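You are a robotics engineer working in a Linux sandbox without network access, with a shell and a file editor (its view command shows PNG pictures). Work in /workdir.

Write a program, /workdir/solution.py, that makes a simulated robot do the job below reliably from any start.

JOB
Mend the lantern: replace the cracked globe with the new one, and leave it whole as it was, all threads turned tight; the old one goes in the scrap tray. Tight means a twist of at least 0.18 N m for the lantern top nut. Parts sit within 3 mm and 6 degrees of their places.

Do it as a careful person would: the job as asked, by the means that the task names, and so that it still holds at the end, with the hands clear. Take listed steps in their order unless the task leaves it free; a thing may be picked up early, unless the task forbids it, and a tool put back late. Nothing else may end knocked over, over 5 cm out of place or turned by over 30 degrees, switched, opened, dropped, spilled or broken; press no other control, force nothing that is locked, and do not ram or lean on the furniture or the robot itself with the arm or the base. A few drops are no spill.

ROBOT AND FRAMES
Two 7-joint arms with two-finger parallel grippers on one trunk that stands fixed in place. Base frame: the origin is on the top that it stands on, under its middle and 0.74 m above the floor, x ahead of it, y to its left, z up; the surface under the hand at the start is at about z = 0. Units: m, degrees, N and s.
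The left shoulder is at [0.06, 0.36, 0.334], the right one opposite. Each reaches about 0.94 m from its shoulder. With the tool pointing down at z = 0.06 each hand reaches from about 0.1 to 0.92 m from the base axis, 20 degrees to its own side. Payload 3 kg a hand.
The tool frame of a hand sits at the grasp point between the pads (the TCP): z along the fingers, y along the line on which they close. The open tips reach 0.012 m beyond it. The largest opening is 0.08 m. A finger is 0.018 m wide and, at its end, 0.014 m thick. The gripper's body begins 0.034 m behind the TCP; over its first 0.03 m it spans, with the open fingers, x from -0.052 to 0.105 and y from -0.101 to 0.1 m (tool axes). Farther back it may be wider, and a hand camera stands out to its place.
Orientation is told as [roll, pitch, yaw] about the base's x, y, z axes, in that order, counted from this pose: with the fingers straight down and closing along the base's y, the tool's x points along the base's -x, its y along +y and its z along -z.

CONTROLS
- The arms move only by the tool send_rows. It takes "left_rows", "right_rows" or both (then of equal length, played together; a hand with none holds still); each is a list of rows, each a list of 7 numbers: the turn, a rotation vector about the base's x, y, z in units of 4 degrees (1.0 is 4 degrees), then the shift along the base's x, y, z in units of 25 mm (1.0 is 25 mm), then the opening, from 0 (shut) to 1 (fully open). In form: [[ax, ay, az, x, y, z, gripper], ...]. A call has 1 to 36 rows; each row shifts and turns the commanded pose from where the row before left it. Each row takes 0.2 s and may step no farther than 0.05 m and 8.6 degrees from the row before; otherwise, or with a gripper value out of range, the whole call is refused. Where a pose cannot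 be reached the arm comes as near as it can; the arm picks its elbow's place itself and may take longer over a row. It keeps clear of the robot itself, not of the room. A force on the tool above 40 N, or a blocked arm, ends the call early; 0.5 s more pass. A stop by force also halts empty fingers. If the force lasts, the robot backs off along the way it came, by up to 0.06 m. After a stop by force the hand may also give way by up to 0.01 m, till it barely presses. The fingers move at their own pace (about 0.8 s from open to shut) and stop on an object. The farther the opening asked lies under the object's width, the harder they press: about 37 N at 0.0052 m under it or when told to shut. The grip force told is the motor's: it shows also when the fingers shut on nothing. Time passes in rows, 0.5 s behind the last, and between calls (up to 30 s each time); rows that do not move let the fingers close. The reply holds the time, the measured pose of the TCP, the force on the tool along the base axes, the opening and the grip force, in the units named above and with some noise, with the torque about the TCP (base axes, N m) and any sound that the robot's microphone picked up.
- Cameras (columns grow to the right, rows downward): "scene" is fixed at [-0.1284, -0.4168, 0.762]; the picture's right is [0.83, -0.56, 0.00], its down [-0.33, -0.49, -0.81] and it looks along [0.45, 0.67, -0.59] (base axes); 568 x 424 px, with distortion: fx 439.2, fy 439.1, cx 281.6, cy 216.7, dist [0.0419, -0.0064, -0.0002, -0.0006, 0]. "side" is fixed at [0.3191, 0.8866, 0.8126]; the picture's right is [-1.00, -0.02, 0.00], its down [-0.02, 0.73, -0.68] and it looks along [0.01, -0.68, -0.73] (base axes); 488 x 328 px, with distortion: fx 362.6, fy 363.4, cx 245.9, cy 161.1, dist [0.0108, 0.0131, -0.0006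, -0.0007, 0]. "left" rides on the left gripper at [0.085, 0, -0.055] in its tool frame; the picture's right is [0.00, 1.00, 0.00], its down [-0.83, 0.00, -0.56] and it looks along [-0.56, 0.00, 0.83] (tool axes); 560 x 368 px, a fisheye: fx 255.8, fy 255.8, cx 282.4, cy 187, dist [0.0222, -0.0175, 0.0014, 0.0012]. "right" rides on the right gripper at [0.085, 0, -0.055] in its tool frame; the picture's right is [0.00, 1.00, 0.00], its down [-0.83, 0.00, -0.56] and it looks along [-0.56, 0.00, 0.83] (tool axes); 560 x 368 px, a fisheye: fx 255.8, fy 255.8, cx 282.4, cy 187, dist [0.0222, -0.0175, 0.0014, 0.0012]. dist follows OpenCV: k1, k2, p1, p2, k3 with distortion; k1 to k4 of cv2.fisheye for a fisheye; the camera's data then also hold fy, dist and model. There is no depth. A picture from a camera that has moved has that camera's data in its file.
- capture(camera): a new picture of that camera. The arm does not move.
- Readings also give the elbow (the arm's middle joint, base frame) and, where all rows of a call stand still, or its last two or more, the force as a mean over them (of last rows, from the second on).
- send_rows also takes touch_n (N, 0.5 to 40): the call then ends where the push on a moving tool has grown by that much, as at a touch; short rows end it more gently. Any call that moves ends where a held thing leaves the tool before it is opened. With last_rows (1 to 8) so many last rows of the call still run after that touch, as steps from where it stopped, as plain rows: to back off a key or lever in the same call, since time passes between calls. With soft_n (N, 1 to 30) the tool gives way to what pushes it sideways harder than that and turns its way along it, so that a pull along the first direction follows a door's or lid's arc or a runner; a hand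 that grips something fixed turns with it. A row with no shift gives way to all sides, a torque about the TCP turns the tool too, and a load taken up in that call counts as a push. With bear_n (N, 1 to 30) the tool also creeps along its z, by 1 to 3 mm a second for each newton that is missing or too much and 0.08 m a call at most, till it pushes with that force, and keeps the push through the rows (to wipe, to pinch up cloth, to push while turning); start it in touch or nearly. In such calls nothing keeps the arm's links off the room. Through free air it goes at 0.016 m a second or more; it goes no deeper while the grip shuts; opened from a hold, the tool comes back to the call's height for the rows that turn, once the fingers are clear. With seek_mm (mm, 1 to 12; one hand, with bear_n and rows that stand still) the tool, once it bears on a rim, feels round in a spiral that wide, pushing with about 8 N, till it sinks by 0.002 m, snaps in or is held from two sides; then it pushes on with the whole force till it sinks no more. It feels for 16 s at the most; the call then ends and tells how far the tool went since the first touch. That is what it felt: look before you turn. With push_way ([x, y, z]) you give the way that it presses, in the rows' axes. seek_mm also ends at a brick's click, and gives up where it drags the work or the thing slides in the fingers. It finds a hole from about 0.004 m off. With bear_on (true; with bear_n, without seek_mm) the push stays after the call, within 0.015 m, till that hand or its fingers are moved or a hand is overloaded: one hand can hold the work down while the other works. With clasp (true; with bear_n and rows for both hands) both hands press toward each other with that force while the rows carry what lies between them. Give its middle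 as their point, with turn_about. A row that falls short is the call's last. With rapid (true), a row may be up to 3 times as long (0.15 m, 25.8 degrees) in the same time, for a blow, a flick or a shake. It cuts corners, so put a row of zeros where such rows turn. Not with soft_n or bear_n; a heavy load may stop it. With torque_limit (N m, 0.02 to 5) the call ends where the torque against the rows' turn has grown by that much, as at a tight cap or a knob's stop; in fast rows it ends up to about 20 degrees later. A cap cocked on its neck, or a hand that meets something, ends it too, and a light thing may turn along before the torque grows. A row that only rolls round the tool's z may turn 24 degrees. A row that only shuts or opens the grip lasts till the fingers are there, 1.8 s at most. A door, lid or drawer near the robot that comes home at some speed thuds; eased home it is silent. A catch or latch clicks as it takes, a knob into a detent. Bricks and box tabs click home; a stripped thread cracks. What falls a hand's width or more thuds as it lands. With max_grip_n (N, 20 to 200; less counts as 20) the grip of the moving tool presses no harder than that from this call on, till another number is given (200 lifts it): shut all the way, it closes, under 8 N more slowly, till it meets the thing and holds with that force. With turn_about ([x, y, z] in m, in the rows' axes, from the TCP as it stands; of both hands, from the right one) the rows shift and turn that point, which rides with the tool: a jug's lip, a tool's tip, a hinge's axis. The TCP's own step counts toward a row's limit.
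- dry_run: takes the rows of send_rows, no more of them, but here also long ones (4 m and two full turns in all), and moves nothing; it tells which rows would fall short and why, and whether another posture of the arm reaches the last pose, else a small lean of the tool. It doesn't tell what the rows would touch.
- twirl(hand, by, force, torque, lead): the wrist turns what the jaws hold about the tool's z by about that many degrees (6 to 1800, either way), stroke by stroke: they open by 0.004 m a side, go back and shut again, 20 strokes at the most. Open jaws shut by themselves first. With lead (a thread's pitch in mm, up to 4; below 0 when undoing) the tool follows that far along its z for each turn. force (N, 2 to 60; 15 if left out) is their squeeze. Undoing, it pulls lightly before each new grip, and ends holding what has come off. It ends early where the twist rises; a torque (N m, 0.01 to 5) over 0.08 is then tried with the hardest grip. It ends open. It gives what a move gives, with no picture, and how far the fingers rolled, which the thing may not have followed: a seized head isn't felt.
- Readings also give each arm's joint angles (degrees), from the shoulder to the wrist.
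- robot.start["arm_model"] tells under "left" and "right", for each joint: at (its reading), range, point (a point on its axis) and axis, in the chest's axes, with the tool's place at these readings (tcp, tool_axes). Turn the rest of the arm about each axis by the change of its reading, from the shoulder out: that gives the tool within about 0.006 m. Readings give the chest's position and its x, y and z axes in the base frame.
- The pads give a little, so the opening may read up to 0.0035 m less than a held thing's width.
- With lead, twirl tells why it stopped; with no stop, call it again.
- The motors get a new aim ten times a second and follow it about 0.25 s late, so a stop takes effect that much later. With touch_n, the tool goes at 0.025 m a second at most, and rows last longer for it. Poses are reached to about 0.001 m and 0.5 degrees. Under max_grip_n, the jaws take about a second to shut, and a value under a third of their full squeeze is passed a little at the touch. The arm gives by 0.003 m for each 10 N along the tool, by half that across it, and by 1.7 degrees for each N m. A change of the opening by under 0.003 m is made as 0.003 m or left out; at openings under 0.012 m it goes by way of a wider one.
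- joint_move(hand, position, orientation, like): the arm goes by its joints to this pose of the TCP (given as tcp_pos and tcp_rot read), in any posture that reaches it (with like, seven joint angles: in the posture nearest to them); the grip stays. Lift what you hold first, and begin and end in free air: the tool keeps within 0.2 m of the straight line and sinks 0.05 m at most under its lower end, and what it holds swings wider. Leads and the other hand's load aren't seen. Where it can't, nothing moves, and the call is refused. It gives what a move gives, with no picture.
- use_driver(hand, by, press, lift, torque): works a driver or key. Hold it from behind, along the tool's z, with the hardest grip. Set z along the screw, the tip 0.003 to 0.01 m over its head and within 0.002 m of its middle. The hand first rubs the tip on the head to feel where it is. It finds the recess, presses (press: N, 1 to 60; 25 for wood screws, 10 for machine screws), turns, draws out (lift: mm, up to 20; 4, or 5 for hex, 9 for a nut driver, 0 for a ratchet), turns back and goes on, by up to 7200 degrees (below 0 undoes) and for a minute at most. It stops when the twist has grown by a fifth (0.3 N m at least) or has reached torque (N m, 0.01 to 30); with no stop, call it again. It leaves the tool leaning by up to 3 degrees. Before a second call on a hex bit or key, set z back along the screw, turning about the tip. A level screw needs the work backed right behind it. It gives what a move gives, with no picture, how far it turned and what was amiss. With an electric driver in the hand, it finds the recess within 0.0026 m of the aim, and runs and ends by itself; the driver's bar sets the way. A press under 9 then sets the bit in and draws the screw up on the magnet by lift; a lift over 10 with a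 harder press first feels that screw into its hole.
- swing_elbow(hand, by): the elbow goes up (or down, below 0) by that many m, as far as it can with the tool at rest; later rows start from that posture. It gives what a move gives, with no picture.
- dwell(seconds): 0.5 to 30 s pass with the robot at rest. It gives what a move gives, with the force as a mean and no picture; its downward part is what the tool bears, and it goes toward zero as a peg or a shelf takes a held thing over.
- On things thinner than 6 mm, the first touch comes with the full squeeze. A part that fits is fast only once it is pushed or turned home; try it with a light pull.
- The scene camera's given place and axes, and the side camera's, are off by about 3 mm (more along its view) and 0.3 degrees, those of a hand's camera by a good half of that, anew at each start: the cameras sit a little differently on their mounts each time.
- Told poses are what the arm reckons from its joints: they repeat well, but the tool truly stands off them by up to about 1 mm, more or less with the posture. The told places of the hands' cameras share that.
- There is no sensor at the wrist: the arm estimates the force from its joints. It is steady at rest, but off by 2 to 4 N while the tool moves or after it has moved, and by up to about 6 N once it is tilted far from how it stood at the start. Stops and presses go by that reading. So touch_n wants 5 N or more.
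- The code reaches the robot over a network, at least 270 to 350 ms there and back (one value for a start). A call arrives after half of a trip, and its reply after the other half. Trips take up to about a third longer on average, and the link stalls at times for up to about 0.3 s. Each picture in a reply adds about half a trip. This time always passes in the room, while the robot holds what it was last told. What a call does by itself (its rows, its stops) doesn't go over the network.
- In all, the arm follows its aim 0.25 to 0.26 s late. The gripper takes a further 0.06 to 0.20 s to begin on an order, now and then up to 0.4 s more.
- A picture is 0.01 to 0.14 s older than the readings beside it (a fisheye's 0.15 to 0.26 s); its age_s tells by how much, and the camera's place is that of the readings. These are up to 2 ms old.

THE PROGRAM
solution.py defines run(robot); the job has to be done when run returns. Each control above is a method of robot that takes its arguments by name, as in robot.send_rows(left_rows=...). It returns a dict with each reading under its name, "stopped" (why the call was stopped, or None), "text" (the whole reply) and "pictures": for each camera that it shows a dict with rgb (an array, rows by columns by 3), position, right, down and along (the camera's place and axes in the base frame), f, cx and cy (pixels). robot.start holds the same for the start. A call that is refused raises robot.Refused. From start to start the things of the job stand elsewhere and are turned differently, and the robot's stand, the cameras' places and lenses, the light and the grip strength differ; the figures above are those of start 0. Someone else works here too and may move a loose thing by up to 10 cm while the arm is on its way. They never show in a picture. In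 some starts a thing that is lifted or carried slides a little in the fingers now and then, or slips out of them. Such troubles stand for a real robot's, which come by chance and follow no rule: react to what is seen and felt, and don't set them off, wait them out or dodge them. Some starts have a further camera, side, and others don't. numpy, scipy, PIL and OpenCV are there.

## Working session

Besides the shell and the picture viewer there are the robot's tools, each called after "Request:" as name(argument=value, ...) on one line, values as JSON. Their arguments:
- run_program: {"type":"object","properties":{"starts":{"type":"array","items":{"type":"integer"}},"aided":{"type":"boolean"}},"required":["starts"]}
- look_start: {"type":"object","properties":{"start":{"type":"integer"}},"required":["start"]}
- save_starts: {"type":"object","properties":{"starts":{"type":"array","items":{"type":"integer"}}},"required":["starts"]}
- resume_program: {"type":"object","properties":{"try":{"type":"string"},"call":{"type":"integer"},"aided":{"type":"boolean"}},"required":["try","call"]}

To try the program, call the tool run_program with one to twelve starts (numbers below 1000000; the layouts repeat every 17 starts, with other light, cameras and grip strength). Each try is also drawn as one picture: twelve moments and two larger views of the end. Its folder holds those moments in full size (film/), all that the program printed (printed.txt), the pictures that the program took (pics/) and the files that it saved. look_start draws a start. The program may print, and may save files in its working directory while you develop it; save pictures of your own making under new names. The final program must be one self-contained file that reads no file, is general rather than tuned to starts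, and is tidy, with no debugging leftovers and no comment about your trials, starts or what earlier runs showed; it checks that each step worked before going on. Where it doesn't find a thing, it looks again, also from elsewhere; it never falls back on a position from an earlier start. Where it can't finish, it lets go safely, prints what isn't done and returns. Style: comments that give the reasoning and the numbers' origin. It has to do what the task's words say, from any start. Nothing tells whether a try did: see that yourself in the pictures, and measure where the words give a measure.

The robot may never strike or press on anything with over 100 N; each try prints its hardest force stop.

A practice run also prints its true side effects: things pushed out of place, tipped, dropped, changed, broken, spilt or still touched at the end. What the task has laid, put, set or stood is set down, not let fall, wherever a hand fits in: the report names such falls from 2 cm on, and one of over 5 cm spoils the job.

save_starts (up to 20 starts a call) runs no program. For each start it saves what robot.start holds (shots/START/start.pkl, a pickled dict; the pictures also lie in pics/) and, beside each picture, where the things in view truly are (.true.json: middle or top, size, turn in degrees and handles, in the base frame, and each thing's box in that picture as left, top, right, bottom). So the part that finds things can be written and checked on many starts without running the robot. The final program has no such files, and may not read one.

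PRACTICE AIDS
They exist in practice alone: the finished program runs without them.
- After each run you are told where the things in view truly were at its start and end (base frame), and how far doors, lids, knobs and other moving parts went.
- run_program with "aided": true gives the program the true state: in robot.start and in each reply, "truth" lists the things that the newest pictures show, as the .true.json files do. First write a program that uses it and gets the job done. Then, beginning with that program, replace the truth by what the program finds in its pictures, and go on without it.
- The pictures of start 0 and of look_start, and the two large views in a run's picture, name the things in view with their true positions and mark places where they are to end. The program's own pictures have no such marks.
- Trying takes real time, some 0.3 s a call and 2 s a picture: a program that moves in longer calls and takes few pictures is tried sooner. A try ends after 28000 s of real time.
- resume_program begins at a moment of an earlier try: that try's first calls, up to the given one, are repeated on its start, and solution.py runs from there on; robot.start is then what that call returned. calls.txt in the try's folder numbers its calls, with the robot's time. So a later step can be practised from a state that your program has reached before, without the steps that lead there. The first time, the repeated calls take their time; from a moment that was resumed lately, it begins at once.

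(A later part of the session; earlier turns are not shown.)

```bash
cd /workdir && wc -l src/* && cat src/a_geo.py src/b_vision.py
```

```text
  157 src/a_geo.py
  234 src/b_vision.py
  151 src/c_search.py
  205 src/d_arm.py
  165 src/e_bench.py
  164 src/f_sight.py
  136 src/g_hands.py
   97 src/h_nut.py
  126 src/i_job.py
 1435 total
import cv2
import numpy as np
from scipy import ndimage
from scipy.spatial.transform import Rotation

MM = 0.001
UP = np.array([0.0, 0.0, 1.0])
FINGERS_DOWN = np.diag([-1.0, 1.0, -1.0])   # the tool's axes at roll = pitch = yaw = 0


def turn(vector):
    """The rotation matrix of a rotation vector (radians)."""
    return cv2.Rodrigues(np.asarray(vector, float))[0]


def turn_between(start, end):
    """The rotation vector (radians, base axes) that takes one set of axes to another."""
    return Rotation.from_matrix(end @ start.T).as_rotvec()


def unit(vector):
    return vector / max(np.linalg.norm(vector), 1e-12)


def level(heading):
    """The level unit vector with this heading (degrees from the base's x)."""
    return np.array([np.cos(np.radians(heading)), np.sin(np.radians(heading)), 0.0])


def heading_of(vector):
    return np.degrees(np.arctan2(vector[1], vector[0]))


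def degrees_between(a, b):
    return np.degrees(np.arccos(np.clip(unit(a) @ unit(b), -1, 1)))


def tool_axes(heading, slant=0.0):
    """Fingers down and the hand camera facing the heading; a slant leans the back of the
    hand that way, which brings the camera over the TCP (straight above it at 57 degrees)."""
    return turn(np.radians(heading) * UP) @ turn([0, np.radians(slant), 0]) @ FINGERS_DOWN


def axes_along(axis):
    """Any right-handed axes whose z is the given one."""
    x = unit(np.cross([0.0, 1.0, 0.0] if abs(axis[1]) < 0.9 else UP, axis))
    return np.column_stack([x, np.cross(axis, x), axis])


class Shape:
    """A solid of revolution. Sizes are given in mm as (radius, height over its foot).

    outline: its outer profile, bottom to top.  rims: circles that show as sharp edges.
    walls: (radius, from, to) of cylinders whose outline shows.  lines: circles that show
    as a thin pale line (the end of a glass tube).  bore: the radius of a hollow middle.
    """

    def __init__(self, outline, rims=(), walls=(), lines=(), bore=0.0, clear=False):
        self.r, self.z = np.array(outline, float).T * MM
        self.z = self.z + 1e-7 * np.arange(len(self.z))   # np.interp wants rising heights
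        self.rims, self.walls, self.lines = (np.array(x, float) * MM for x in (rims, walls, lines))
        self.bore, self.clear = bore * MM, clear
        self.radius, self.height = self.r.max(), self.z[-1]

    def radius_at(self, z):
        return np.interp(z, self.z, self.r, left=-1.0, right=-1.0)


class Body:
    """A shape at a place: the middle of its foot, and its axis."""

    def __init__(self, shape, foot, axis=UP):
        self.shape, self.foot, self.axis = shape, np.array(foot, float), unit(np.array(axis, float))

    def at(self, height):
        return self.foot + height * self.axis

    @property
    def middle(self):
        return self.at(self.shape.height / 2)

    @property
    def lean(self):
        return degrees_between(self.axis, UP)

    @property
    def lying(self):
        return self.lean > 45

    def shifted(self, shift):
        return Body(self.shape, self.foot + shift, self.axis)

    def seen_from(self, origin, axes):
        return Body(self.shape, axes.T @ (self.foot - origin), axes.T @ self.axis)

    def carried_to(self, origin, axes):
        return Body(self.shape, origin + axes @ self.foot, axes @ self.axis)

    def cylindrical(self, points):
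        offset = points - self.foot
        z = offset @ self.axis
        return np.sqrt(np.maximum((offset * offset).sum(-1) - z * z, 0)), z

    def gap(self, points):
        """The distance from these points to the body's outer hull; 0 inside it."""
        r, z = self.cylindrical(points)
        heights = np.union1d(self.shape.z, np.arange(0, self.shape.height, 3 * MM))
        beside = np.maximum(r[..., None] - self.shape.radius_at(heights), 0)
        return np.hypot(beside, z[..., None] - heights).min(-1)

    def hull(self):
        """Points round the body's outer profile."""
        a = np.linspace(0, 2 * np.pi, 10, False)
        rings = [np.column_stack([r * np.cos(a), r * np.sin(a), 0 * a + z]) for r, z in zip(self.shape.r, self.shape.z)]
        return self.foot + np.concatenate(rings) @ axes_along(self.axis).T


# The parts' sizes, measured in close pictures taken with the hand camera from many sides.
NUT = Shape([(12.85, 0), (12.85, 12.6), (12, 13)], walls=[(13, 1, 12)],
            rims=[(12.85, 0.1), (13, 12.6), (4.4, 13)])
HOOD = Shape([(43.9, 0), (43.9, 2.1), (15.9, 11), (15.9, 24.4), (15, 25)], walls=[(16, 13, 24)],
             rims=[(43.9, 2.1), (15.9, 11), (16.1, 24.4), (3.45, 25.1)])
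RING = Shape([(24.5, 0), (24.5, 6), (29, 6), (29, 9), (22, 9), (22, 21)], walls=[(22, 10, 20)],
             rims=[(29, 9.2), (22, 21.2), (3.4, 21.2)])
NEW_GLOBE = Shape([(28, 0), (28, 70)], lines=[(26.9, 70.2)], bore=25.5, clear=True)
LYING_GLOBE = Shape([(28, 0), (28, 70)], lines=[(26.9, 0), (26.9, 70)], walls=[(28, 4, 66)], clear=True)
OLD_GLOBE = Shape([(28, 0), (28, 70)], rims=[(28, 70), (25.7, 70)], walls=[(28, 8, 68)], bore=25.5)
SOLID_GLOBE = Shape([(30, 0), (30, 70)])   # for what a globe hides, with a margin
BASE = Shape([(60.5, 0), (60.5, 34.4), (50.5, 47.5), (13, 56), (13, 73), (34.3, 73), (34.3, 83), (3, 83), (3, 197)],
             rims=[(60.6, 34.4), (50.5, 47.6), (34.4, 83.2), (31.1, 83)], walls=[(3, 150, 195)])
TRAY = Shape([(100, 0), (100, 30)], clear=True)   # the circle round it; it hides nothing
ROD_TOP = BASE.height
TRAY_FLOOR = 4 * MM
THREAD_LENGTH = 6 * MM   # how far over its seat the nut rests before its thread has taken


class Part:
    """A part of the lantern: its shape, the height of its foot in the whole lantern, and how it
    is held: the TCP's height over its foot and its width there (all mm), the hand's slant
    (degrees) and the most that the fingers may squeeze (N; 200 is no limit)."""

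    def __init__(self, shape, seat, grip, width, slant=0.0, force=200):
        self.shape, self.seat, self.grip, self.width = shape, seat * MM, grip * MM, width * MM
        self.slant, self.force = slant, force


# The fingertips, 12 mm beyond the TCP, stay some 2 mm over whatever lies under them. The ring is
# held a little higher, or the rod would meet the palm. The rod stands 50 mm out of a globe, so
# a globe is held at a slant that lets the rod pass the palm, and, being glass, gently.
PARTS = {
    "nut": Part(NUT, 187, 13.7, 25),
    "hood": Part(HOOD, 162, 25.2, 32),
    "ring": Part(RING, 141, 24.5, 44),
    "old globe": Part(OLD_GLOBE, 77, 58, 56, slant=45, force=20),
    "new globe": Part(NEW_GLOBE, 77, 58, 56, slant=45, force=20),
}
MENDED = ["new globe", "ring", "hood", "nut"]   # bottom to top, as the leaflet lists them
class Mount:
    """How far a camera sits off its told place: a shift and a turn in its own axes."""

    def __init__(self):
        self.error = np.zeros(6)
        self.known = False


class View:
    """A picture with its camera; for a hand camera also the hand's (place, axes, opening)."""

    def __init__(self, picture, mount=None, hand=None):
        self.rgb = np.asarray(picture["rgb"], np.float32)
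        self.told_place = np.array(picture["position"], float)
        told = np.column_stack([picture[k] for k in ("right", "down", "along")])
        self.told_axes = Rotation.from_matrix(told).as_matrix()
        self.focal = np.array([picture["f"], picture.get("fy", picture["f"])], float)
        self.centre = np.array([picture["cx"], picture["cy"]], float)
        self.dist = np.r_[np.array(picture.get("dist", ()), float), np.zeros(5)]
        self.fisheye = picture.get("model") == "fisheye"
        self.mount, self.hand = mount or Mount(), hand
        self.colours = None

    def pose(self, nudge=0.0):
        error = self.mount.error + nudge
        return self.told_place + self.told_axes @ error[:3], self.told_axes @ turn(error[3:])

    def project(self, points, nudge=0.0):
        """Pixels of points in the base frame; far off the picture for those behind the camera."""
        place, axes = self.pose(nudge)
        x, y, z = np.moveaxis((points - place) @ axes, -1, 0)
        k = self.dist
        if self.fisheye:
            r = np.maximum(np.hypot(x, y), 1e-9)
            angle = np.minimum(np.arctan2(r, z), 1.5)
            a = angle * angle
            scale = angle * (1 + a * (k[0] + a * (k[1] + a * (k[2] + a * k[3])))) / r
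            u, v = x * scale, y * scale
        else:
            z = np.maximum(z, 0.5 * np.hypot(x, y) + 1e-6)
            x, y = x / z, y / z
            a = x * x + y * y
            scale = 1 + a * (k[0] + a * (k[1] + a * k[4]))
            u = x * scale + 2 * k[2] * x * y + k[3] * (a + 2 * x * x)
            v = y * scale + k[2] * (a + 2 * y * y) + 2 * k[3] * x * y
        return np.stack([u, v], -1) * self.focal + self.centre

    def shows(self, pixels, border=3):
        """Which pixels lie in the picture (a fisheye's is black beyond 62 degrees)."""
        rows, columns = self.rgb.shape[:2]
        u, v = pixels[..., 0], pixels[..., 1]
        inside = (u > border) & (u < columns - 1 - border) & (v > border) & (v < rows - 1 - border)
        if self.fisheye:
            inside &= np.linalg.norm(pixels - self.centre, axis=-1) < 0.5 * columns - 8 - border
        return inside

    def behind_hand(self, points):
        """Which points the hand itself hides or holds between its pads."""
        if self.hand is None:
            return np.zeros(points.shape[:-1], bool)
        tcp, axes, opening = self.hand
        eye = (self.pose()[0] - tcp) @ axes
        way = (points - tcp) @ axes - eye
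        way = np.where(np.abs(way) < 1e-9, 1e-9, way)
        half = opening / 2
        boxes = [((-24 * MM, -0.11, -0.1), (24 * MM, 0.11, -32 * MM))]
        for side in (-1, 1):   # pad and shank of each finger, 1.5 mm too large all round
            boxes.append(((-10.5 * MM, side * (half - 1.5 * MM), -7 * MM),
                          (10.5 * MM, side * (half + 17 * MM), 13.5 * MM)))
            boxes.append(((-12 * MM, side * (half + 6 * MM), -34 * MM),
                          (12 * MM, side * (half + 30 * MM), -2 * MM)))
        hidden = np.zeros(points.shape[:-1], bool)
        for corners in boxes:
            a, b = ((np.array(corner) - eye) / way for corner in corners)
            enter, leave = np.minimum(a, b).max(-1), np.maximum(a, b).min(-1)
            hidden |= (enter < leave) & (enter < 1) & (leave > 0)
        return hidden

    def visible(self, points, bodies=()):
        """Which points are in the picture and hidden neither by the hand nor by these bodies."""
        seen = self.shows(self.project(points)) & ~self.behind_hand(points)
        way = self.pose()[0] - points
        steps = (0.7 + 150 * np.linspace(0, 1, 60) ** 2) * MM
        sight = points[:, None] + steps[:, None] * way[:, None]
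        for body in bodies:
            if not body.shape.clear:
                r, z = body.cylindrical(sight)
                seen &= ~((r < body.shape.radius_at(z) - 0.15 * MM) & (r > body.shape.bore)).any(1)
        return seen


def sample(image, pixels, how=cv2.INTER_LINEAR):
    """The image's values at an array of pixels."""
    flat = pixels.reshape(-1, 2).astype(np.float32)
    count = len(flat)
    flat = np.concatenate([flat, np.zeros((1000 - count % 1000, 2), np.float32)]).reshape(-1, 1000, 2)
    values = cv2.remap(image, flat, None, how, borderMode=cv2.BORDER_REPLICATE)
    return values.reshape((-1,) + image.shape[2:])[:count].reshape(pixels.shape[:-1] + image.shape[2:])


def outline_points(view, body, bodies=(), spacing=3.0):
    """Points on the body's visible edges, about `spacing` pixels apart: their places, the
    edges' directions, and for pale lines their width in pixels (0 for plain edges)."""
    shape, axes = body.shape, axes_along(body.axis)
    eye = (view.pose()[0] - body.foot) @ axes
    per_metre = view.focal[0] / np.linalg.norm(eye - [0, 0, shape.height / 2])
    points, ways, widths = [], [], []
    circles = [(r, z, 0.0) for r, z in shape.rims] + [(r, z, 2.4 * MM * per_metre) for r, z in shape.lines]
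    for r, z, width in circles:
        a = np.linspace(0, 2 * np.pi, int(np.clip(2 * np.pi * r * per_metre / spacing, 12, 120)), False)
        points.append(np.column_stack([r * np.cos(a), r * np.sin(a), np.full_like(a, z)]))
        ways.append(np.column_stack([-np.sin(a), np.cos(a), 0 * a]))
        widths.append(np.full_like(a, width))
    aside = np.hypot(eye[0], eye[1])
    for r, low, high in shape.walls:
        if aside > 1.5 * r:
            length = (high - low) * per_metre * aside / np.linalg.norm(eye - [0, 0, high])
            z = np.linspace(low, high, int(np.clip(length / spacing, 2, 40)))
            for a in np.arctan2(eye[1], eye[0]) + np.arccos(r / aside) * np.array([-1, 1]):
                points.append(np.column_stack([0 * z + r * np.cos(a), 0 * z + r * np.sin(a), z]))
                ways.append(np.tile(UP, (len(z), 1)))
                widths.append(0 * z)
    points = body.foot + np.concatenate(points) @ axes.T
    seen = view.visible(points, [body, *bodies])
    return points[seen], (np.concatenate(ways) @ axes.T)[seen], np.concatenate(widths)[seen]


def find_edges(view, points, ways, widths, reach):
    """Search across each expected edge, `reach` pixels to either side.

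    Gives the pixels found, the directions searched in, and the contrast there (grey levels).
    """
    pixels = view.project(points)
    along = view.project(points + 0.1 * MM * ways) - pixels
    along /= np.maximum(np.linalg.norm(along, axis=1, keepdims=True), 1e-9)
    across = along[:, ::-1] * [-1, 1]
    step = 0.5
    offsets = np.arange(-reach - 6, reach + 6.1, step)
    line = pixels[:, None] + offsets[:, None] * across[:, None]
    profile = sum(sample(view.rgb, line + s * along[:, None], cv2.INTER_CUBIC) for s in (-1, 0, 1)) / 3
    # Both filters are scaled so that a sharp step or line gives about its own contrast.
    response = 4 * np.linalg.norm(ndimage.gaussian_filter1d(profile, 0.7 / step, 1, order=1), axis=2)
    for width in np.unique(widths[widths > 0]):
        sigma = max(0.9, 0.45 * width) / step
        ridge = -ndimage.gaussian_filter1d(profile[widths == width] @ [0.5, 0.4, 0.1], sigma, 1, order=2)
        response[widths == width] = 3 * sigma ** 2 * np.maximum(ridge, 0)
    peaks = np.zeros_like(response)
    inner = response[:, 1:-1]
    peaks[:, 1:-1] = inner * ((inner >= response[:, :-2]) & (inner > response[:, 2:]))
    # A near edge is preferred to a stronger one farther off.
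    worth = np.sqrt(peaks) * np.exp(-(offsets / reach) ** 2) * (np.abs(offsets) <= reach)
    best = np.clip(worth.argmax(1), 1, len(offsets) - 2)
    index = np.arange(len(points))
    before, top, after = (response[index, best + i] for i in (-1, 0, 1))
    between = np.clip(0.5 * (before - after) / np.minimum(before - 2 * top + after, -1e-6), -0.5, 0.5)
    found = pixels + (offsets[best] + step * between)[:, None] * across
    return found, across, top * (worth[index, best] > 0)


class Fit:
    """What a fit gave: the bodies, the share of their visible edges found in place, how many
    edge points there were, and the pose's standard deviations."""

    def __init__(self, bodies, share, count, spread):
        self.bodies, self.body = bodies, bodies[0]
        self.share, self.count, self.spread = share, count, spread

    def sure(self, share=0.55):
        return self.share > share and self.count > 30


def fit(views, bodies, slack, frame=np.eye(3), others=(), reaches=(8, 4, 2.5, 2), mount=None):
    """Move the bodies, as one, until their edges lie on those in the views.

    slack: how far they may shift along (m) and turn about (radians) the frame's axes, as
    standard deviations. With a mount given, the camera's error is solved for as well.
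    """
    # The task gives the mount's error as about 1.6 mm (more along the view) and 0.17 degrees.
    camera_slack = [2 * MM, 2 * MM, 3 * MM, 0.004, 0.004, 0.004] if mount else [0] * 6
    slack = np.r_[slack, camera_slack].astype(float)
    free = np.flatnonzero(slack > 0)
    pivot = bodies[0].middle
    total = np.r_[np.zeros(6), mount.error if mount else np.zeros(6)]

    def moved(points, change):
        return pivot + frame @ change[:3] + (points - pivot) @ turn(frame @ change[3:6]).T

    for reach in reaches:
        edges = []
        for view in views:
            parts = [outline_points(view, body, [*bodies, *others]) for body in bodies]
            points, ways, widths = (np.concatenate(x) for x in zip(*parts))
            if len(points):
                edges.append((view, points, *find_edges(view, points, ways, widths, reach)))
        if not edges:
            return Fit(bodies, 0.0, 0, slack)

        def misses(change):
            return np.concatenate([((view.project(moved(points, change), change[6:]) - found) * across).sum(1)
                                   for view, points, found, across, _ in edges])

        contrast = np.concatenate([edge[4] for edge in edges])
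        trust = np.clip((contrast - 3) / 9, 0, 1)   # grain alone gives some 3 grey levels
        change = np.zeros(12)
        miss = misses(change)
        slopes = np.column_stack([(misses(1e-5 * np.eye(12)[i]) - miss) / 1e-5 for i in free])
        for scale in reach * np.array([0.8, 0.5, 0.35, 0.25, 0.25]):
            # Neighbouring points err alike, so each counts as good to 0.7 px only.
            weight = trust / (1 + ((miss + slopes @ change[free]) / scale) ** 2) ** 2 / 0.7 ** 2
            normal = slopes.T @ (weight[:, None] * slopes) + np.diag(slack[free] ** -2.0)
            change[free] = -np.linalg.solve(normal, slopes.T @ (weight * miss) + total[free] / slack[free] ** 2)
        miss = miss + slopes @ change[free]
        bodies = [Body(b.shape, moved(b.foot, change), turn(frame @ change[3:6]) @ b.axis) for b in bodies]
        pivot = bodies[0].middle
        total += change
        if mount:
            mount.error = total[6:].copy()
    spread = np.zeros(12)
    spread[free] = np.sqrt(np.diag(np.linalg.inv(normal)))
    return Fit(bodies, np.mean((np.abs(miss) < 0.8) & (contrast > 6)), len(miss), spread)


def best_fit(views, bodies, slack, shifts, **options):
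    """An edge can settle on its neighbour's, so the fit is begun from several places, until
    one finds 70 % of the edges (a right fit finds 60 to 95 %, a wrong one under 40 %)."""
    best = None
    for shift in shifts:
        found = fit(views, [body.shifted(shift) for body in bodies], slack, **options)
        if best is None or found.share > best.share:
            best = found
        if best.share > 0.7:
            break
    return best
```

```bash
cd /workdir && cat src/c_search.py src/d_arm.py
```

```text
def ramp(value, start, end):
    """0 at start, 1 at end, linear between."""
    return np.clip((value - start) / (end - start), 0, 1).astype(np.float32)


def colours(view):
    """Maps (0 to 1) of what each pixel looks like.

    Colours are taken as log(red/green) and log(blue/green) against the blue table in the same
    picture, which cancels shade, exposure and colour cast. The table scatters by about 0.03;
    teal lies near (-0.4, -0.15), yellow near (0.35, -1), grey near (0.2, -0.15), the sooty
    globe near (0.4, -0.35) and glass seen through both walls near (0.07, -0.1).
    """
    if view.colours is None:
        logs = np.log(cv2.GaussianBlur(view.rgb, (0, 0), 1.0) + 4)
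        red, blue, bright = logs[..., 0] - logs[..., 1], logs[..., 2] - logs[..., 1], logs[..., 1]
        top = np.stack(np.meshgrid(np.arange(0.1, 0.8, 0.01), np.arange(-0.5, 0.5, 0.01), [0.0]), -1)
        pixels = view.project(top.reshape(-1, 3))
        u, v = pixels[view.shows(pixels)].astype(int).T
        usual = np.column_stack([red[v, u], blue[v, u], bright[v, u]])
        usual = usual[(usual[:, 1] - usual[:, 0] > 0.15) & (usual[:, 0] > -0.45) & (usual[:, 1] > 0.02)]
        table = np.median(usual, 0) if len(usual) > 30 else (-0.2, 0.15, 4.8)
        red, blue, bright = red - table[0], blue - table[1], bright - table[2]
        # A pale line: bright against both sides, in whichever direction it runs.
        grey = np.log(view.rgb @ np.float32([0.5, 0.4, 0.1]) + 4)
        xx, yy, xy = (ndimage.gaussian_filter(grey, 1.2, order=o) for o in ((0, 2), (2, 0), (1, 1)))
        ridge = np.hypot((xx - yy) / 2, xy) - (xx + yy) / 2
        bluish = ramp(red, 0.14, 0.10) * ramp(red, -0.16, -0.12) * ramp(bright, -0.9, -0.6)
        view.colours = {
            "table": bluish * ramp(np.abs(blue - 0.025), 0.10, 0.07) * ramp(red, 0.09, 0.06),
            "teal": ramp(red, -0.08, -0.16) * ramp(blue, -0.02, -0.07),
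            "yellow": ramp(blue, -0.4, -0.55) * ramp(red, 0.05, 0.15) * ramp(red + 0.5 * blue, 0.25, 0.1),
            "grey": ramp(red, 0.08, 0.13) * ramp(red, 0.38, 0.3) * ramp(blue, -0.36, -0.28),
            "soot": ramp(red, 0.1, 0.2) * ramp(blue, -0.08, -0.15) * ramp(bright, 0.1, -0.15),
            "glass": bluish * ramp(blue, -0.03, -0.06) * ramp(bright, -0.1, 0.05),
            "line": ramp(ridge, 0.004, 0.016) * cv2.erode(bluish, np.ones((3, 3))),
        }
    return view.colours


class Plan:
    """A square grid on the table, for looking at pictures as if from straight above."""

    def __init__(self, centre=(0.4, 0.0), half=0.65, cell=2.5 * MM):
        steps = np.arange(-half, half + cell / 2, cell)
        self.cell = cell
        self.xy = np.stack(np.meshgrid(centre[0] + steps, centre[1] + steps, indexing="ij"), -1)

    def points(self, height):
        return np.concatenate([self.xy, np.full_like(self.xy[..., :1], height)], -1)

    def lay_out(self, view, cue, height):
        """The cue as it lies on the level plane at this height, and where that plane shows."""
        pixels = view.project(self.points(height))
        shown = view.shows(pixels)
        return sample(colours(view)[cue], pixels) * shown, shown.astype(np.float32)

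    def ring_mean(self, image, inner, outer):
        """For each cell, the image's mean between two radii round it."""
        steps = np.arange(-int(outer / self.cell) - 1, int(outer / self.cell) + 2) * self.cell
        radius = np.hypot(*np.meshgrid(steps, steps))
        kernel = ramp(radius, outer + self.cell / 2, outer - self.cell / 2)
        if inner > 0:
            kernel *= ramp(radius, inner - self.cell / 2, inner + self.cell / 2)
        return cv2.filter2D(image, -1, kernel / kernel.sum(), borderType=cv2.BORDER_CONSTANT)

    def score(self, views, pattern):
        """How well each cell matches a pattern of (cue, height, inner, outer radius, weight).

        The better half of the views that show a cell count, so a thing may be hidden in some.
        """
        scores = []
        for view in views:
            total, laid = 0.0, {}
            for cue, height, inner, outer, weight in pattern:
                if (cue, height) not in laid:
                    laid[cue, height] = self.lay_out(view, cue, height)
                total = total + weight * self.ring_mean(laid[cue, height][0], inner, outer)
            shown = np.min([shown for _, shown in laid.values()], 0)
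            scores.append(np.where(shown > 0, total, -9.0))
        scores = -np.sort(-np.array(scores), 0)
        counted = np.maximum(((scores > -9).sum(0) + 1) // 2, 1)
        return np.take_along_axis(np.cumsum(scores, 0), counted[None] - 1, 0)[0] / counted

    def peaks(self, score, least, most=4):
        """The best places as (score, point on the table), at least 25 mm apart."""
        score, found = score.copy(), []
        while len(found) < most and score.max() > least:
            cell = np.unravel_index(score.argmax(), score.shape)
            found.append((score[cell], np.r_[self.xy[cell], 0.0]))
            score[np.linalg.norm(self.xy - self.xy[cell], axis=-1) < 25 * MM] = -9
        return found


def find_tray(views):
    """The middle of the scrap tray (yellow, 150 x 130 mm, its rim 30 mm high), or None. At the
    rim's height every view shows it whole, with some outer wall added on the near side; what
    most views agree on is the rim's rectangle."""
    plan = Plan()
    laid = [plan.lay_out(view, "yellow", 0.03) for view in views]
    agreed = sum(image for image, _ in laid) > 0.55 * np.maximum(sum(shown for _, shown in laid), 1)
    labels, count = ndimage.label(ndimage.binary_fill_holes(ndimage.binary_opening(agreed, iterations=2)))
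    best, least = None, 0.05
    for label in range(1, count + 1):
        (x, y), sides, _ = cv2.minAreaRect(plan.xy[labels == label].astype(np.float32))
        misfit = abs(max(sides) - 0.15) + abs(min(sides) - 0.13)
        if misfit < least:
            best, least = np.array([x, y, 0.0]), misfit
    return best


class Room:
    """Where the space over the table is free, by carving: whatever a camera sees the bare
    table through is empty, and the rest, up to TALLEST, counts as solid."""

    CELL = 0.0125
    TALLEST = 0.28   # the leaflet, the tallest thing on the table, is 0.265 m high

    def __init__(self):
        self.corner = np.array([-0.2, -0.75, 2 * MM])
        shape = (96, 121, 32)
        self.points = self.corner + self.CELL * np.stack(np.indices(shape), -1)
        self.solid = self.points[..., 2] < self.TALLEST
        self.gaps = None

    def carve(self, view):
        table = cv2.erode(colours(view)["table"], np.ones((3, 3)))
        points = self.points[self.solid]
        pixels = view.project(points)
        empty = view.shows(pixels) & (sample(table, pixels) > 0.8)
        empty[empty] = ~view.behind_hand(points[empty])
        self.solid[self.solid] = ~empty
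        self.gaps = None

    def forget(self, middle, radius):
        """Clear the column over a thing that is kept track of by itself."""
        self.solid[np.linalg.norm(self.points[..., :2] - middle[:2], axis=-1) < radius] = False
        self.gaps = None

    def gap(self, points):
        """The distance from these points to anything solid."""
        if self.gaps is None:
            # Things stand on the table and overhang their foot by 45 degrees and 50 mm at
            # most (a plant's leaves); what floats beyond is only space that no picture covered.
            standing = self.solid & ndimage.binary_dilation(self.solid[..., 0], iterations=4)[..., None]
            for layer in range(1, standing.shape[2]):
                standing[..., layer] &= ndimage.binary_dilation(standing[..., layer - 1], np.ones((3, 3)))
            self.gaps = (ndimage.distance_transform_edt(~standing) - 0.5) * self.CELL
        cells = np.moveaxis((points - self.corner) / self.CELL, -1, 0)
        above = np.maximum(points[..., 2] - self.points[0, 0, -1, 2], 0)
        return ndimage.map_coordinates(self.gaps, cells, order=1, mode="nearest") + above
class Unfinished(Exception):
    """A step did not work."""


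class NoWay(Unfinished):
    """The arm cannot get there without coming too near something."""


class Hopeless(Exception):
    """Trying again would not help."""


def hand_spheres(opening):
    """The hand and flange as spheres (x, y, z, radius in the tool's frame): the task's
    figures, filled in from pictures of one hand taken with the other."""
    half = opening / 2 / MM
    spheres = [(-40, 0, -50, 20), (-40, 0, -75, 20), (90, 0, -60, 26), (55, 0, -75, 15),   # cameras
               (0, 0, -120, 48), (0, 0, -160, 50), (0, 65, -150, 38), (0, 0, -210, 55), (0, 0, -255, 55)]
    spheres += [(0, y, -55, 23) for y in range(-80, 81, 20)] + [(0, y, -80, 31) for y in range(-72, 73, 36)]
    for side in (-1, 1):
        spheres += [(0, side * (half + 7), 3, 9), (0, side * (half + 17), -18, 12)]
    return np.array(spheres, float) * MM


class Arm:
    """One arm: its readings, its kinematics and its moves. A pose is (place, axes)."""

    def __init__(self, robot, readings, side):
        self.robot, self.readings, self.side = robot, readings, side
        self.mount = Mount()
        self.asked = 0.08   # the opening last asked for
        self.aim = self.pose   # the commanded pose, which each row moves on from
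        model = readings["arm_model"][side]
        chest, axes = np.array(readings["chest position"]), np.array(readings["chest axes"]).T
        self.rest, self.limits = np.radians(model["at"]), np.radians(model["range"])
        self.pivots = chest + np.array(model["point"]) @ axes.T
        self.hinges = np.array([unit(axes @ axis) for axis in np.array(model["axis"])])
        self.rest_tcp = chest + axes @ model["tcp"]
        self.rest_axes = Rotation.from_matrix(axes @ np.array(model["tool_axes"]).T).as_matrix()
        self.shoulder = self.pivots[1]
        # The two arms' joints count in mirrored senses. "Twist" is the hand's heading against
        # the arm's own; the last joint allows some 165 degrees to either side of mid_twist.
        self.sense = np.sign(self.hinges[0, 2])
        self.mid_twist = -self.sense * np.degrees(self.limits[6].mean())

    def reading(self, name):
        return np.array(self.readings[f"{self.side}_{name}"], float)

    @property
    def tcp(self):
        return self.reading("tcp_pos")

    @property
    def axes(self):
        return Rotation.from_euler("xyz", self.reading("tcp_rot"), degrees=True).as_matrix() @ FINGERS_DOWN

    @property
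    def pose(self):
        return self.tcp, self.axes

    @property
    def opening(self):
        return float(self.reading("grip_width"))

    @property
    def joints(self):
        return np.radians(self.reading("joint angles"))

    def bearing(self, place):
        return heading_of(place - self.shoulder)

    def twist(self, place, axes):
        """A pose's twist; of its two values near the last joint's ends, the hand's own if it is there."""
        twist = heading_of(axes[:, 1]) - 90 - self.bearing(place)
        here = degrees_between(axes[:, 1], self.axes[:, 1]) < 3
        near = self.mid_twist + here * 0.5 * (-self.sense * np.degrees(self.joints[6]) - self.mid_twist)
        return (twist - near + 180) % 360 - 180 + near

    def headings(self, place):
        """The headings that the last joint allows the hand at a place, 15 degrees apart."""
        return self.bearing(place) + self.mid_twist + np.arange(-135, 136, 15)

    def forward(self, joints):
        """The TCP, its axes, and each joint's point and axis at these joint angles."""
        axes, shift = np.eye(3), np.zeros(3)
        pivots, hinges = np.empty((7, 3)), np.empty((7, 3))
        for i in range(7):
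            pivots[i], hinges[i] = axes @ self.pivots[i] + shift, axes @ self.hinges[i]
            axes = axes @ turn(self.hinges[i] * (joints[i] - self.rest[i]))
            shift = pivots[i] - axes @ self.pivots[i]
        return axes @ self.rest_tcp + shift, axes @ self.rest_axes, pivots, hinges

    def inverse(self, place, axes, joints=None):
        """Joint angles for a pose, by damped steps from the given ones or from elbow up, and
        the least room left to a joint's end in degrees (-1 if the pose is not reached)."""
        if joints is None:
            joints = np.radians([self.sense * self.bearing(place), 15, 0, 110, 0, 55,
                                 -self.sense * self.twist(place, axes)])
        for _ in range(25):
            tcp, reached, pivots, hinges = self.forward(joints)
            miss = np.r_[place - tcp, 0.3 * turn_between(reached, axes)]
            if np.linalg.norm(miss) < MM:
                return joints, np.degrees(np.abs(self.limits - joints[:, None]).min())
            jacobian = np.vstack([np.cross(hinges, tcp - pivots).T, 0.3 * hinges.T])
            step = jacobian.T @ np.linalg.solve(jacobian @ jacobian.T + 2e-4 * np.eye(6), miss)
            joints = np.clip(joints + step * min(1, 0.4 / np.abs(step).max()), *self.limits.T)
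        return joints, -1.0

    def link_spheres(self, joints, whole=False):
        """The wrist and forearm, or the whole arm, as spheres, by the links' width in pictures."""
        _, _, pivots, _ = self.forward(joints)
        shoulder, elbow, wrist = pivots[1], pivots[3], pivots[5]
        middles = list(np.linspace(wrist, elbow, 5))
        if whole:
            middles += [*np.linspace(elbow, shoulder, 5), *np.linspace(shoulder, shoulder * [1, 1, 0.4], 5)]
        return np.column_stack([middles, np.full(len(middles), 0.08)])

    def call(self, control, **arguments):
        try:
            reply = getattr(self.robot, control)(**arguments)
        except self.robot.Refused as refusal:
            raise Unfinished(f"the robot refused {control}: {refusal}") from refusal
        self.readings.update({k: v for k, v in reply.items() if k.startswith(("left_", "right_"))})
        self.aim = self.pose
        return reply

    def look(self):
        picture = self.robot.capture(camera=self.side)["pictures"][self.side]
        return View(picture, self.mount, (self.tcp, self.axes, self.opening))

    def way(self, poses, step=0.035, swing=8.0):
        """Poses in steps of at most `step` m and `swing` degrees along straight lines through
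        the given ones. The hand turns about the vertical the way its last joint allows."""
        way = [poses[0]]
        for (a, from_axes), (b, to_axes) in zip(poses, poses[1:]):
            veer = (self.bearing(b) - self.bearing(a) + 180) % 360 - 180
            spin = np.radians(self.twist(b, to_axes) - self.twist(a, from_axes) + veer) * UP
            if degrees_between(from_axes[:, 0], to_axes[:, 0]) + degrees_between(from_axes[:, 1], to_axes[:, 1]) < 20:
                spin = 0 * UP
            tip = turn_between(from_axes, turn(-spin) @ to_axes)
            count = int(np.ceil(max(np.linalg.norm(b - a) / step, 1e-3,
                                    np.degrees(np.linalg.norm(spin) + np.linalg.norm(tip)) / swing)))
            way += [(a + share * (b - a), turn(share * spin) @ turn(share * tip) @ from_axes)
                    for share in np.arange(1, count + 1) / count]
        return way

    def rows(self, way):
        return [[float(x) for x in (*np.degrees(turn_between(r, s)) / 4, *(b - a) / 0.025, self.asked / 0.08)]
                for (a, r), (b, s) in zip(way, way[1:])]

    def still(self, count):
        return [[0.0] * 6 + [self.asked / 0.08]] * count

    def send(self, rows, pressing=False, **options):
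        """Play rows, 36 to a call; gives why they were stopped, or None."""
        for first in range(0, len(rows), 36):
            part, (place, axes) = rows[first:first + 36], self.aim
            reply = self.call("send_rows", **{f"{self.side}_rows": part}, **options)
            if reply["stopped"] or "out of reach" in reply["text"]:
                return reply["stopped"] or "out of reach"   # the measured pose is now the commanded one
            for row in np.array(part):
                place, axes = place + 0.025 * row[3:6], turn(np.radians(4 * row[:3])) @ axes
            # The hand lands some 0.3 mm to any side of the commanded pose, anew with each move,
            # so a reading corrects the reckoning only in part; under a load, not at all.
            share = 0.0 if pressing else 0.2 if np.linalg.norm(self.tcp - place) < 3 * MM else 1.0
            self.aim = place + share * (self.tcp - place), turn(share * turn_between(axes, self.axes)) @ axes
        return None

    def can_follow(self, way):
        """Whether the robot, which also keeps clear of itself, would get all along this way."""
        every = int(np.ceil(len(way) / 35))
        rows = self.rows(way[:-1:every] + way[-1:])
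        return "fall short" not in self.robot.dry_run(**{f"{self.side}_rows": rows})["text"]

    def move(self, place=None, axes=None, step=0.035, swing=8.0, **options):
        goal = (self.aim[0] if place is None else place, self.aim[1] if axes is None else axes)
        return self.send(self.rows(self.way([self.aim, goal], step, swing)), **options)

    def grip(self, opening, force=None):
        self.asked = float(np.clip(opening, 0, 0.08))
        self.send(self.still(1), **({"max_grip_n": force} if force else {}))

    def bear(self, force, degrees=0.0, rise=0.0):
        """Press straight down with about this force while the hand turns (anticlockwise from
        above) and rises with a thread. Arm and pads are a spring of some 0.4 mm per N."""
        shift = self.tcp[2] + rise - 0.4 * MM * force - self.aim[0][2]
        count = int(np.ceil(max(abs(degrees) / 8, abs(shift) / (3 * MM), 1)))
        return self.send([[0, 0, degrees / count / 4, 0, 0, shift / count / 0.025, self.asked / 0.08]] * count, True)

    def change_posture(self, joints):
        """Go to these joint angles through free air; gives whether the robot could."""
        place, axes, _, _ = self.forward(joints)
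        angles = Rotation.from_matrix(axes @ FINGERS_DOWN).as_euler("xyz", degrees=True)
        try:
            return not self.call("joint_move", hand=self.side, position=place.tolist(), orientation=angles.tolist(),
                                 like=np.degrees(joints).tolist())["stopped"]
        except Unfinished:
            return False

    def raise_elbow(self):
        """Moves draw the elbow sideways, little by little; the plans count on it being up."""
        _, _, pivots, _ = self.forward(self.joints)
        sideways = unit(np.cross(pivots[5] - self.shoulder, UP))
        if abs((pivots[3] - self.shoulder) @ sideways) > 0.05:
            self.call("swing_elbow", hand=self.side, by=0.2)
```

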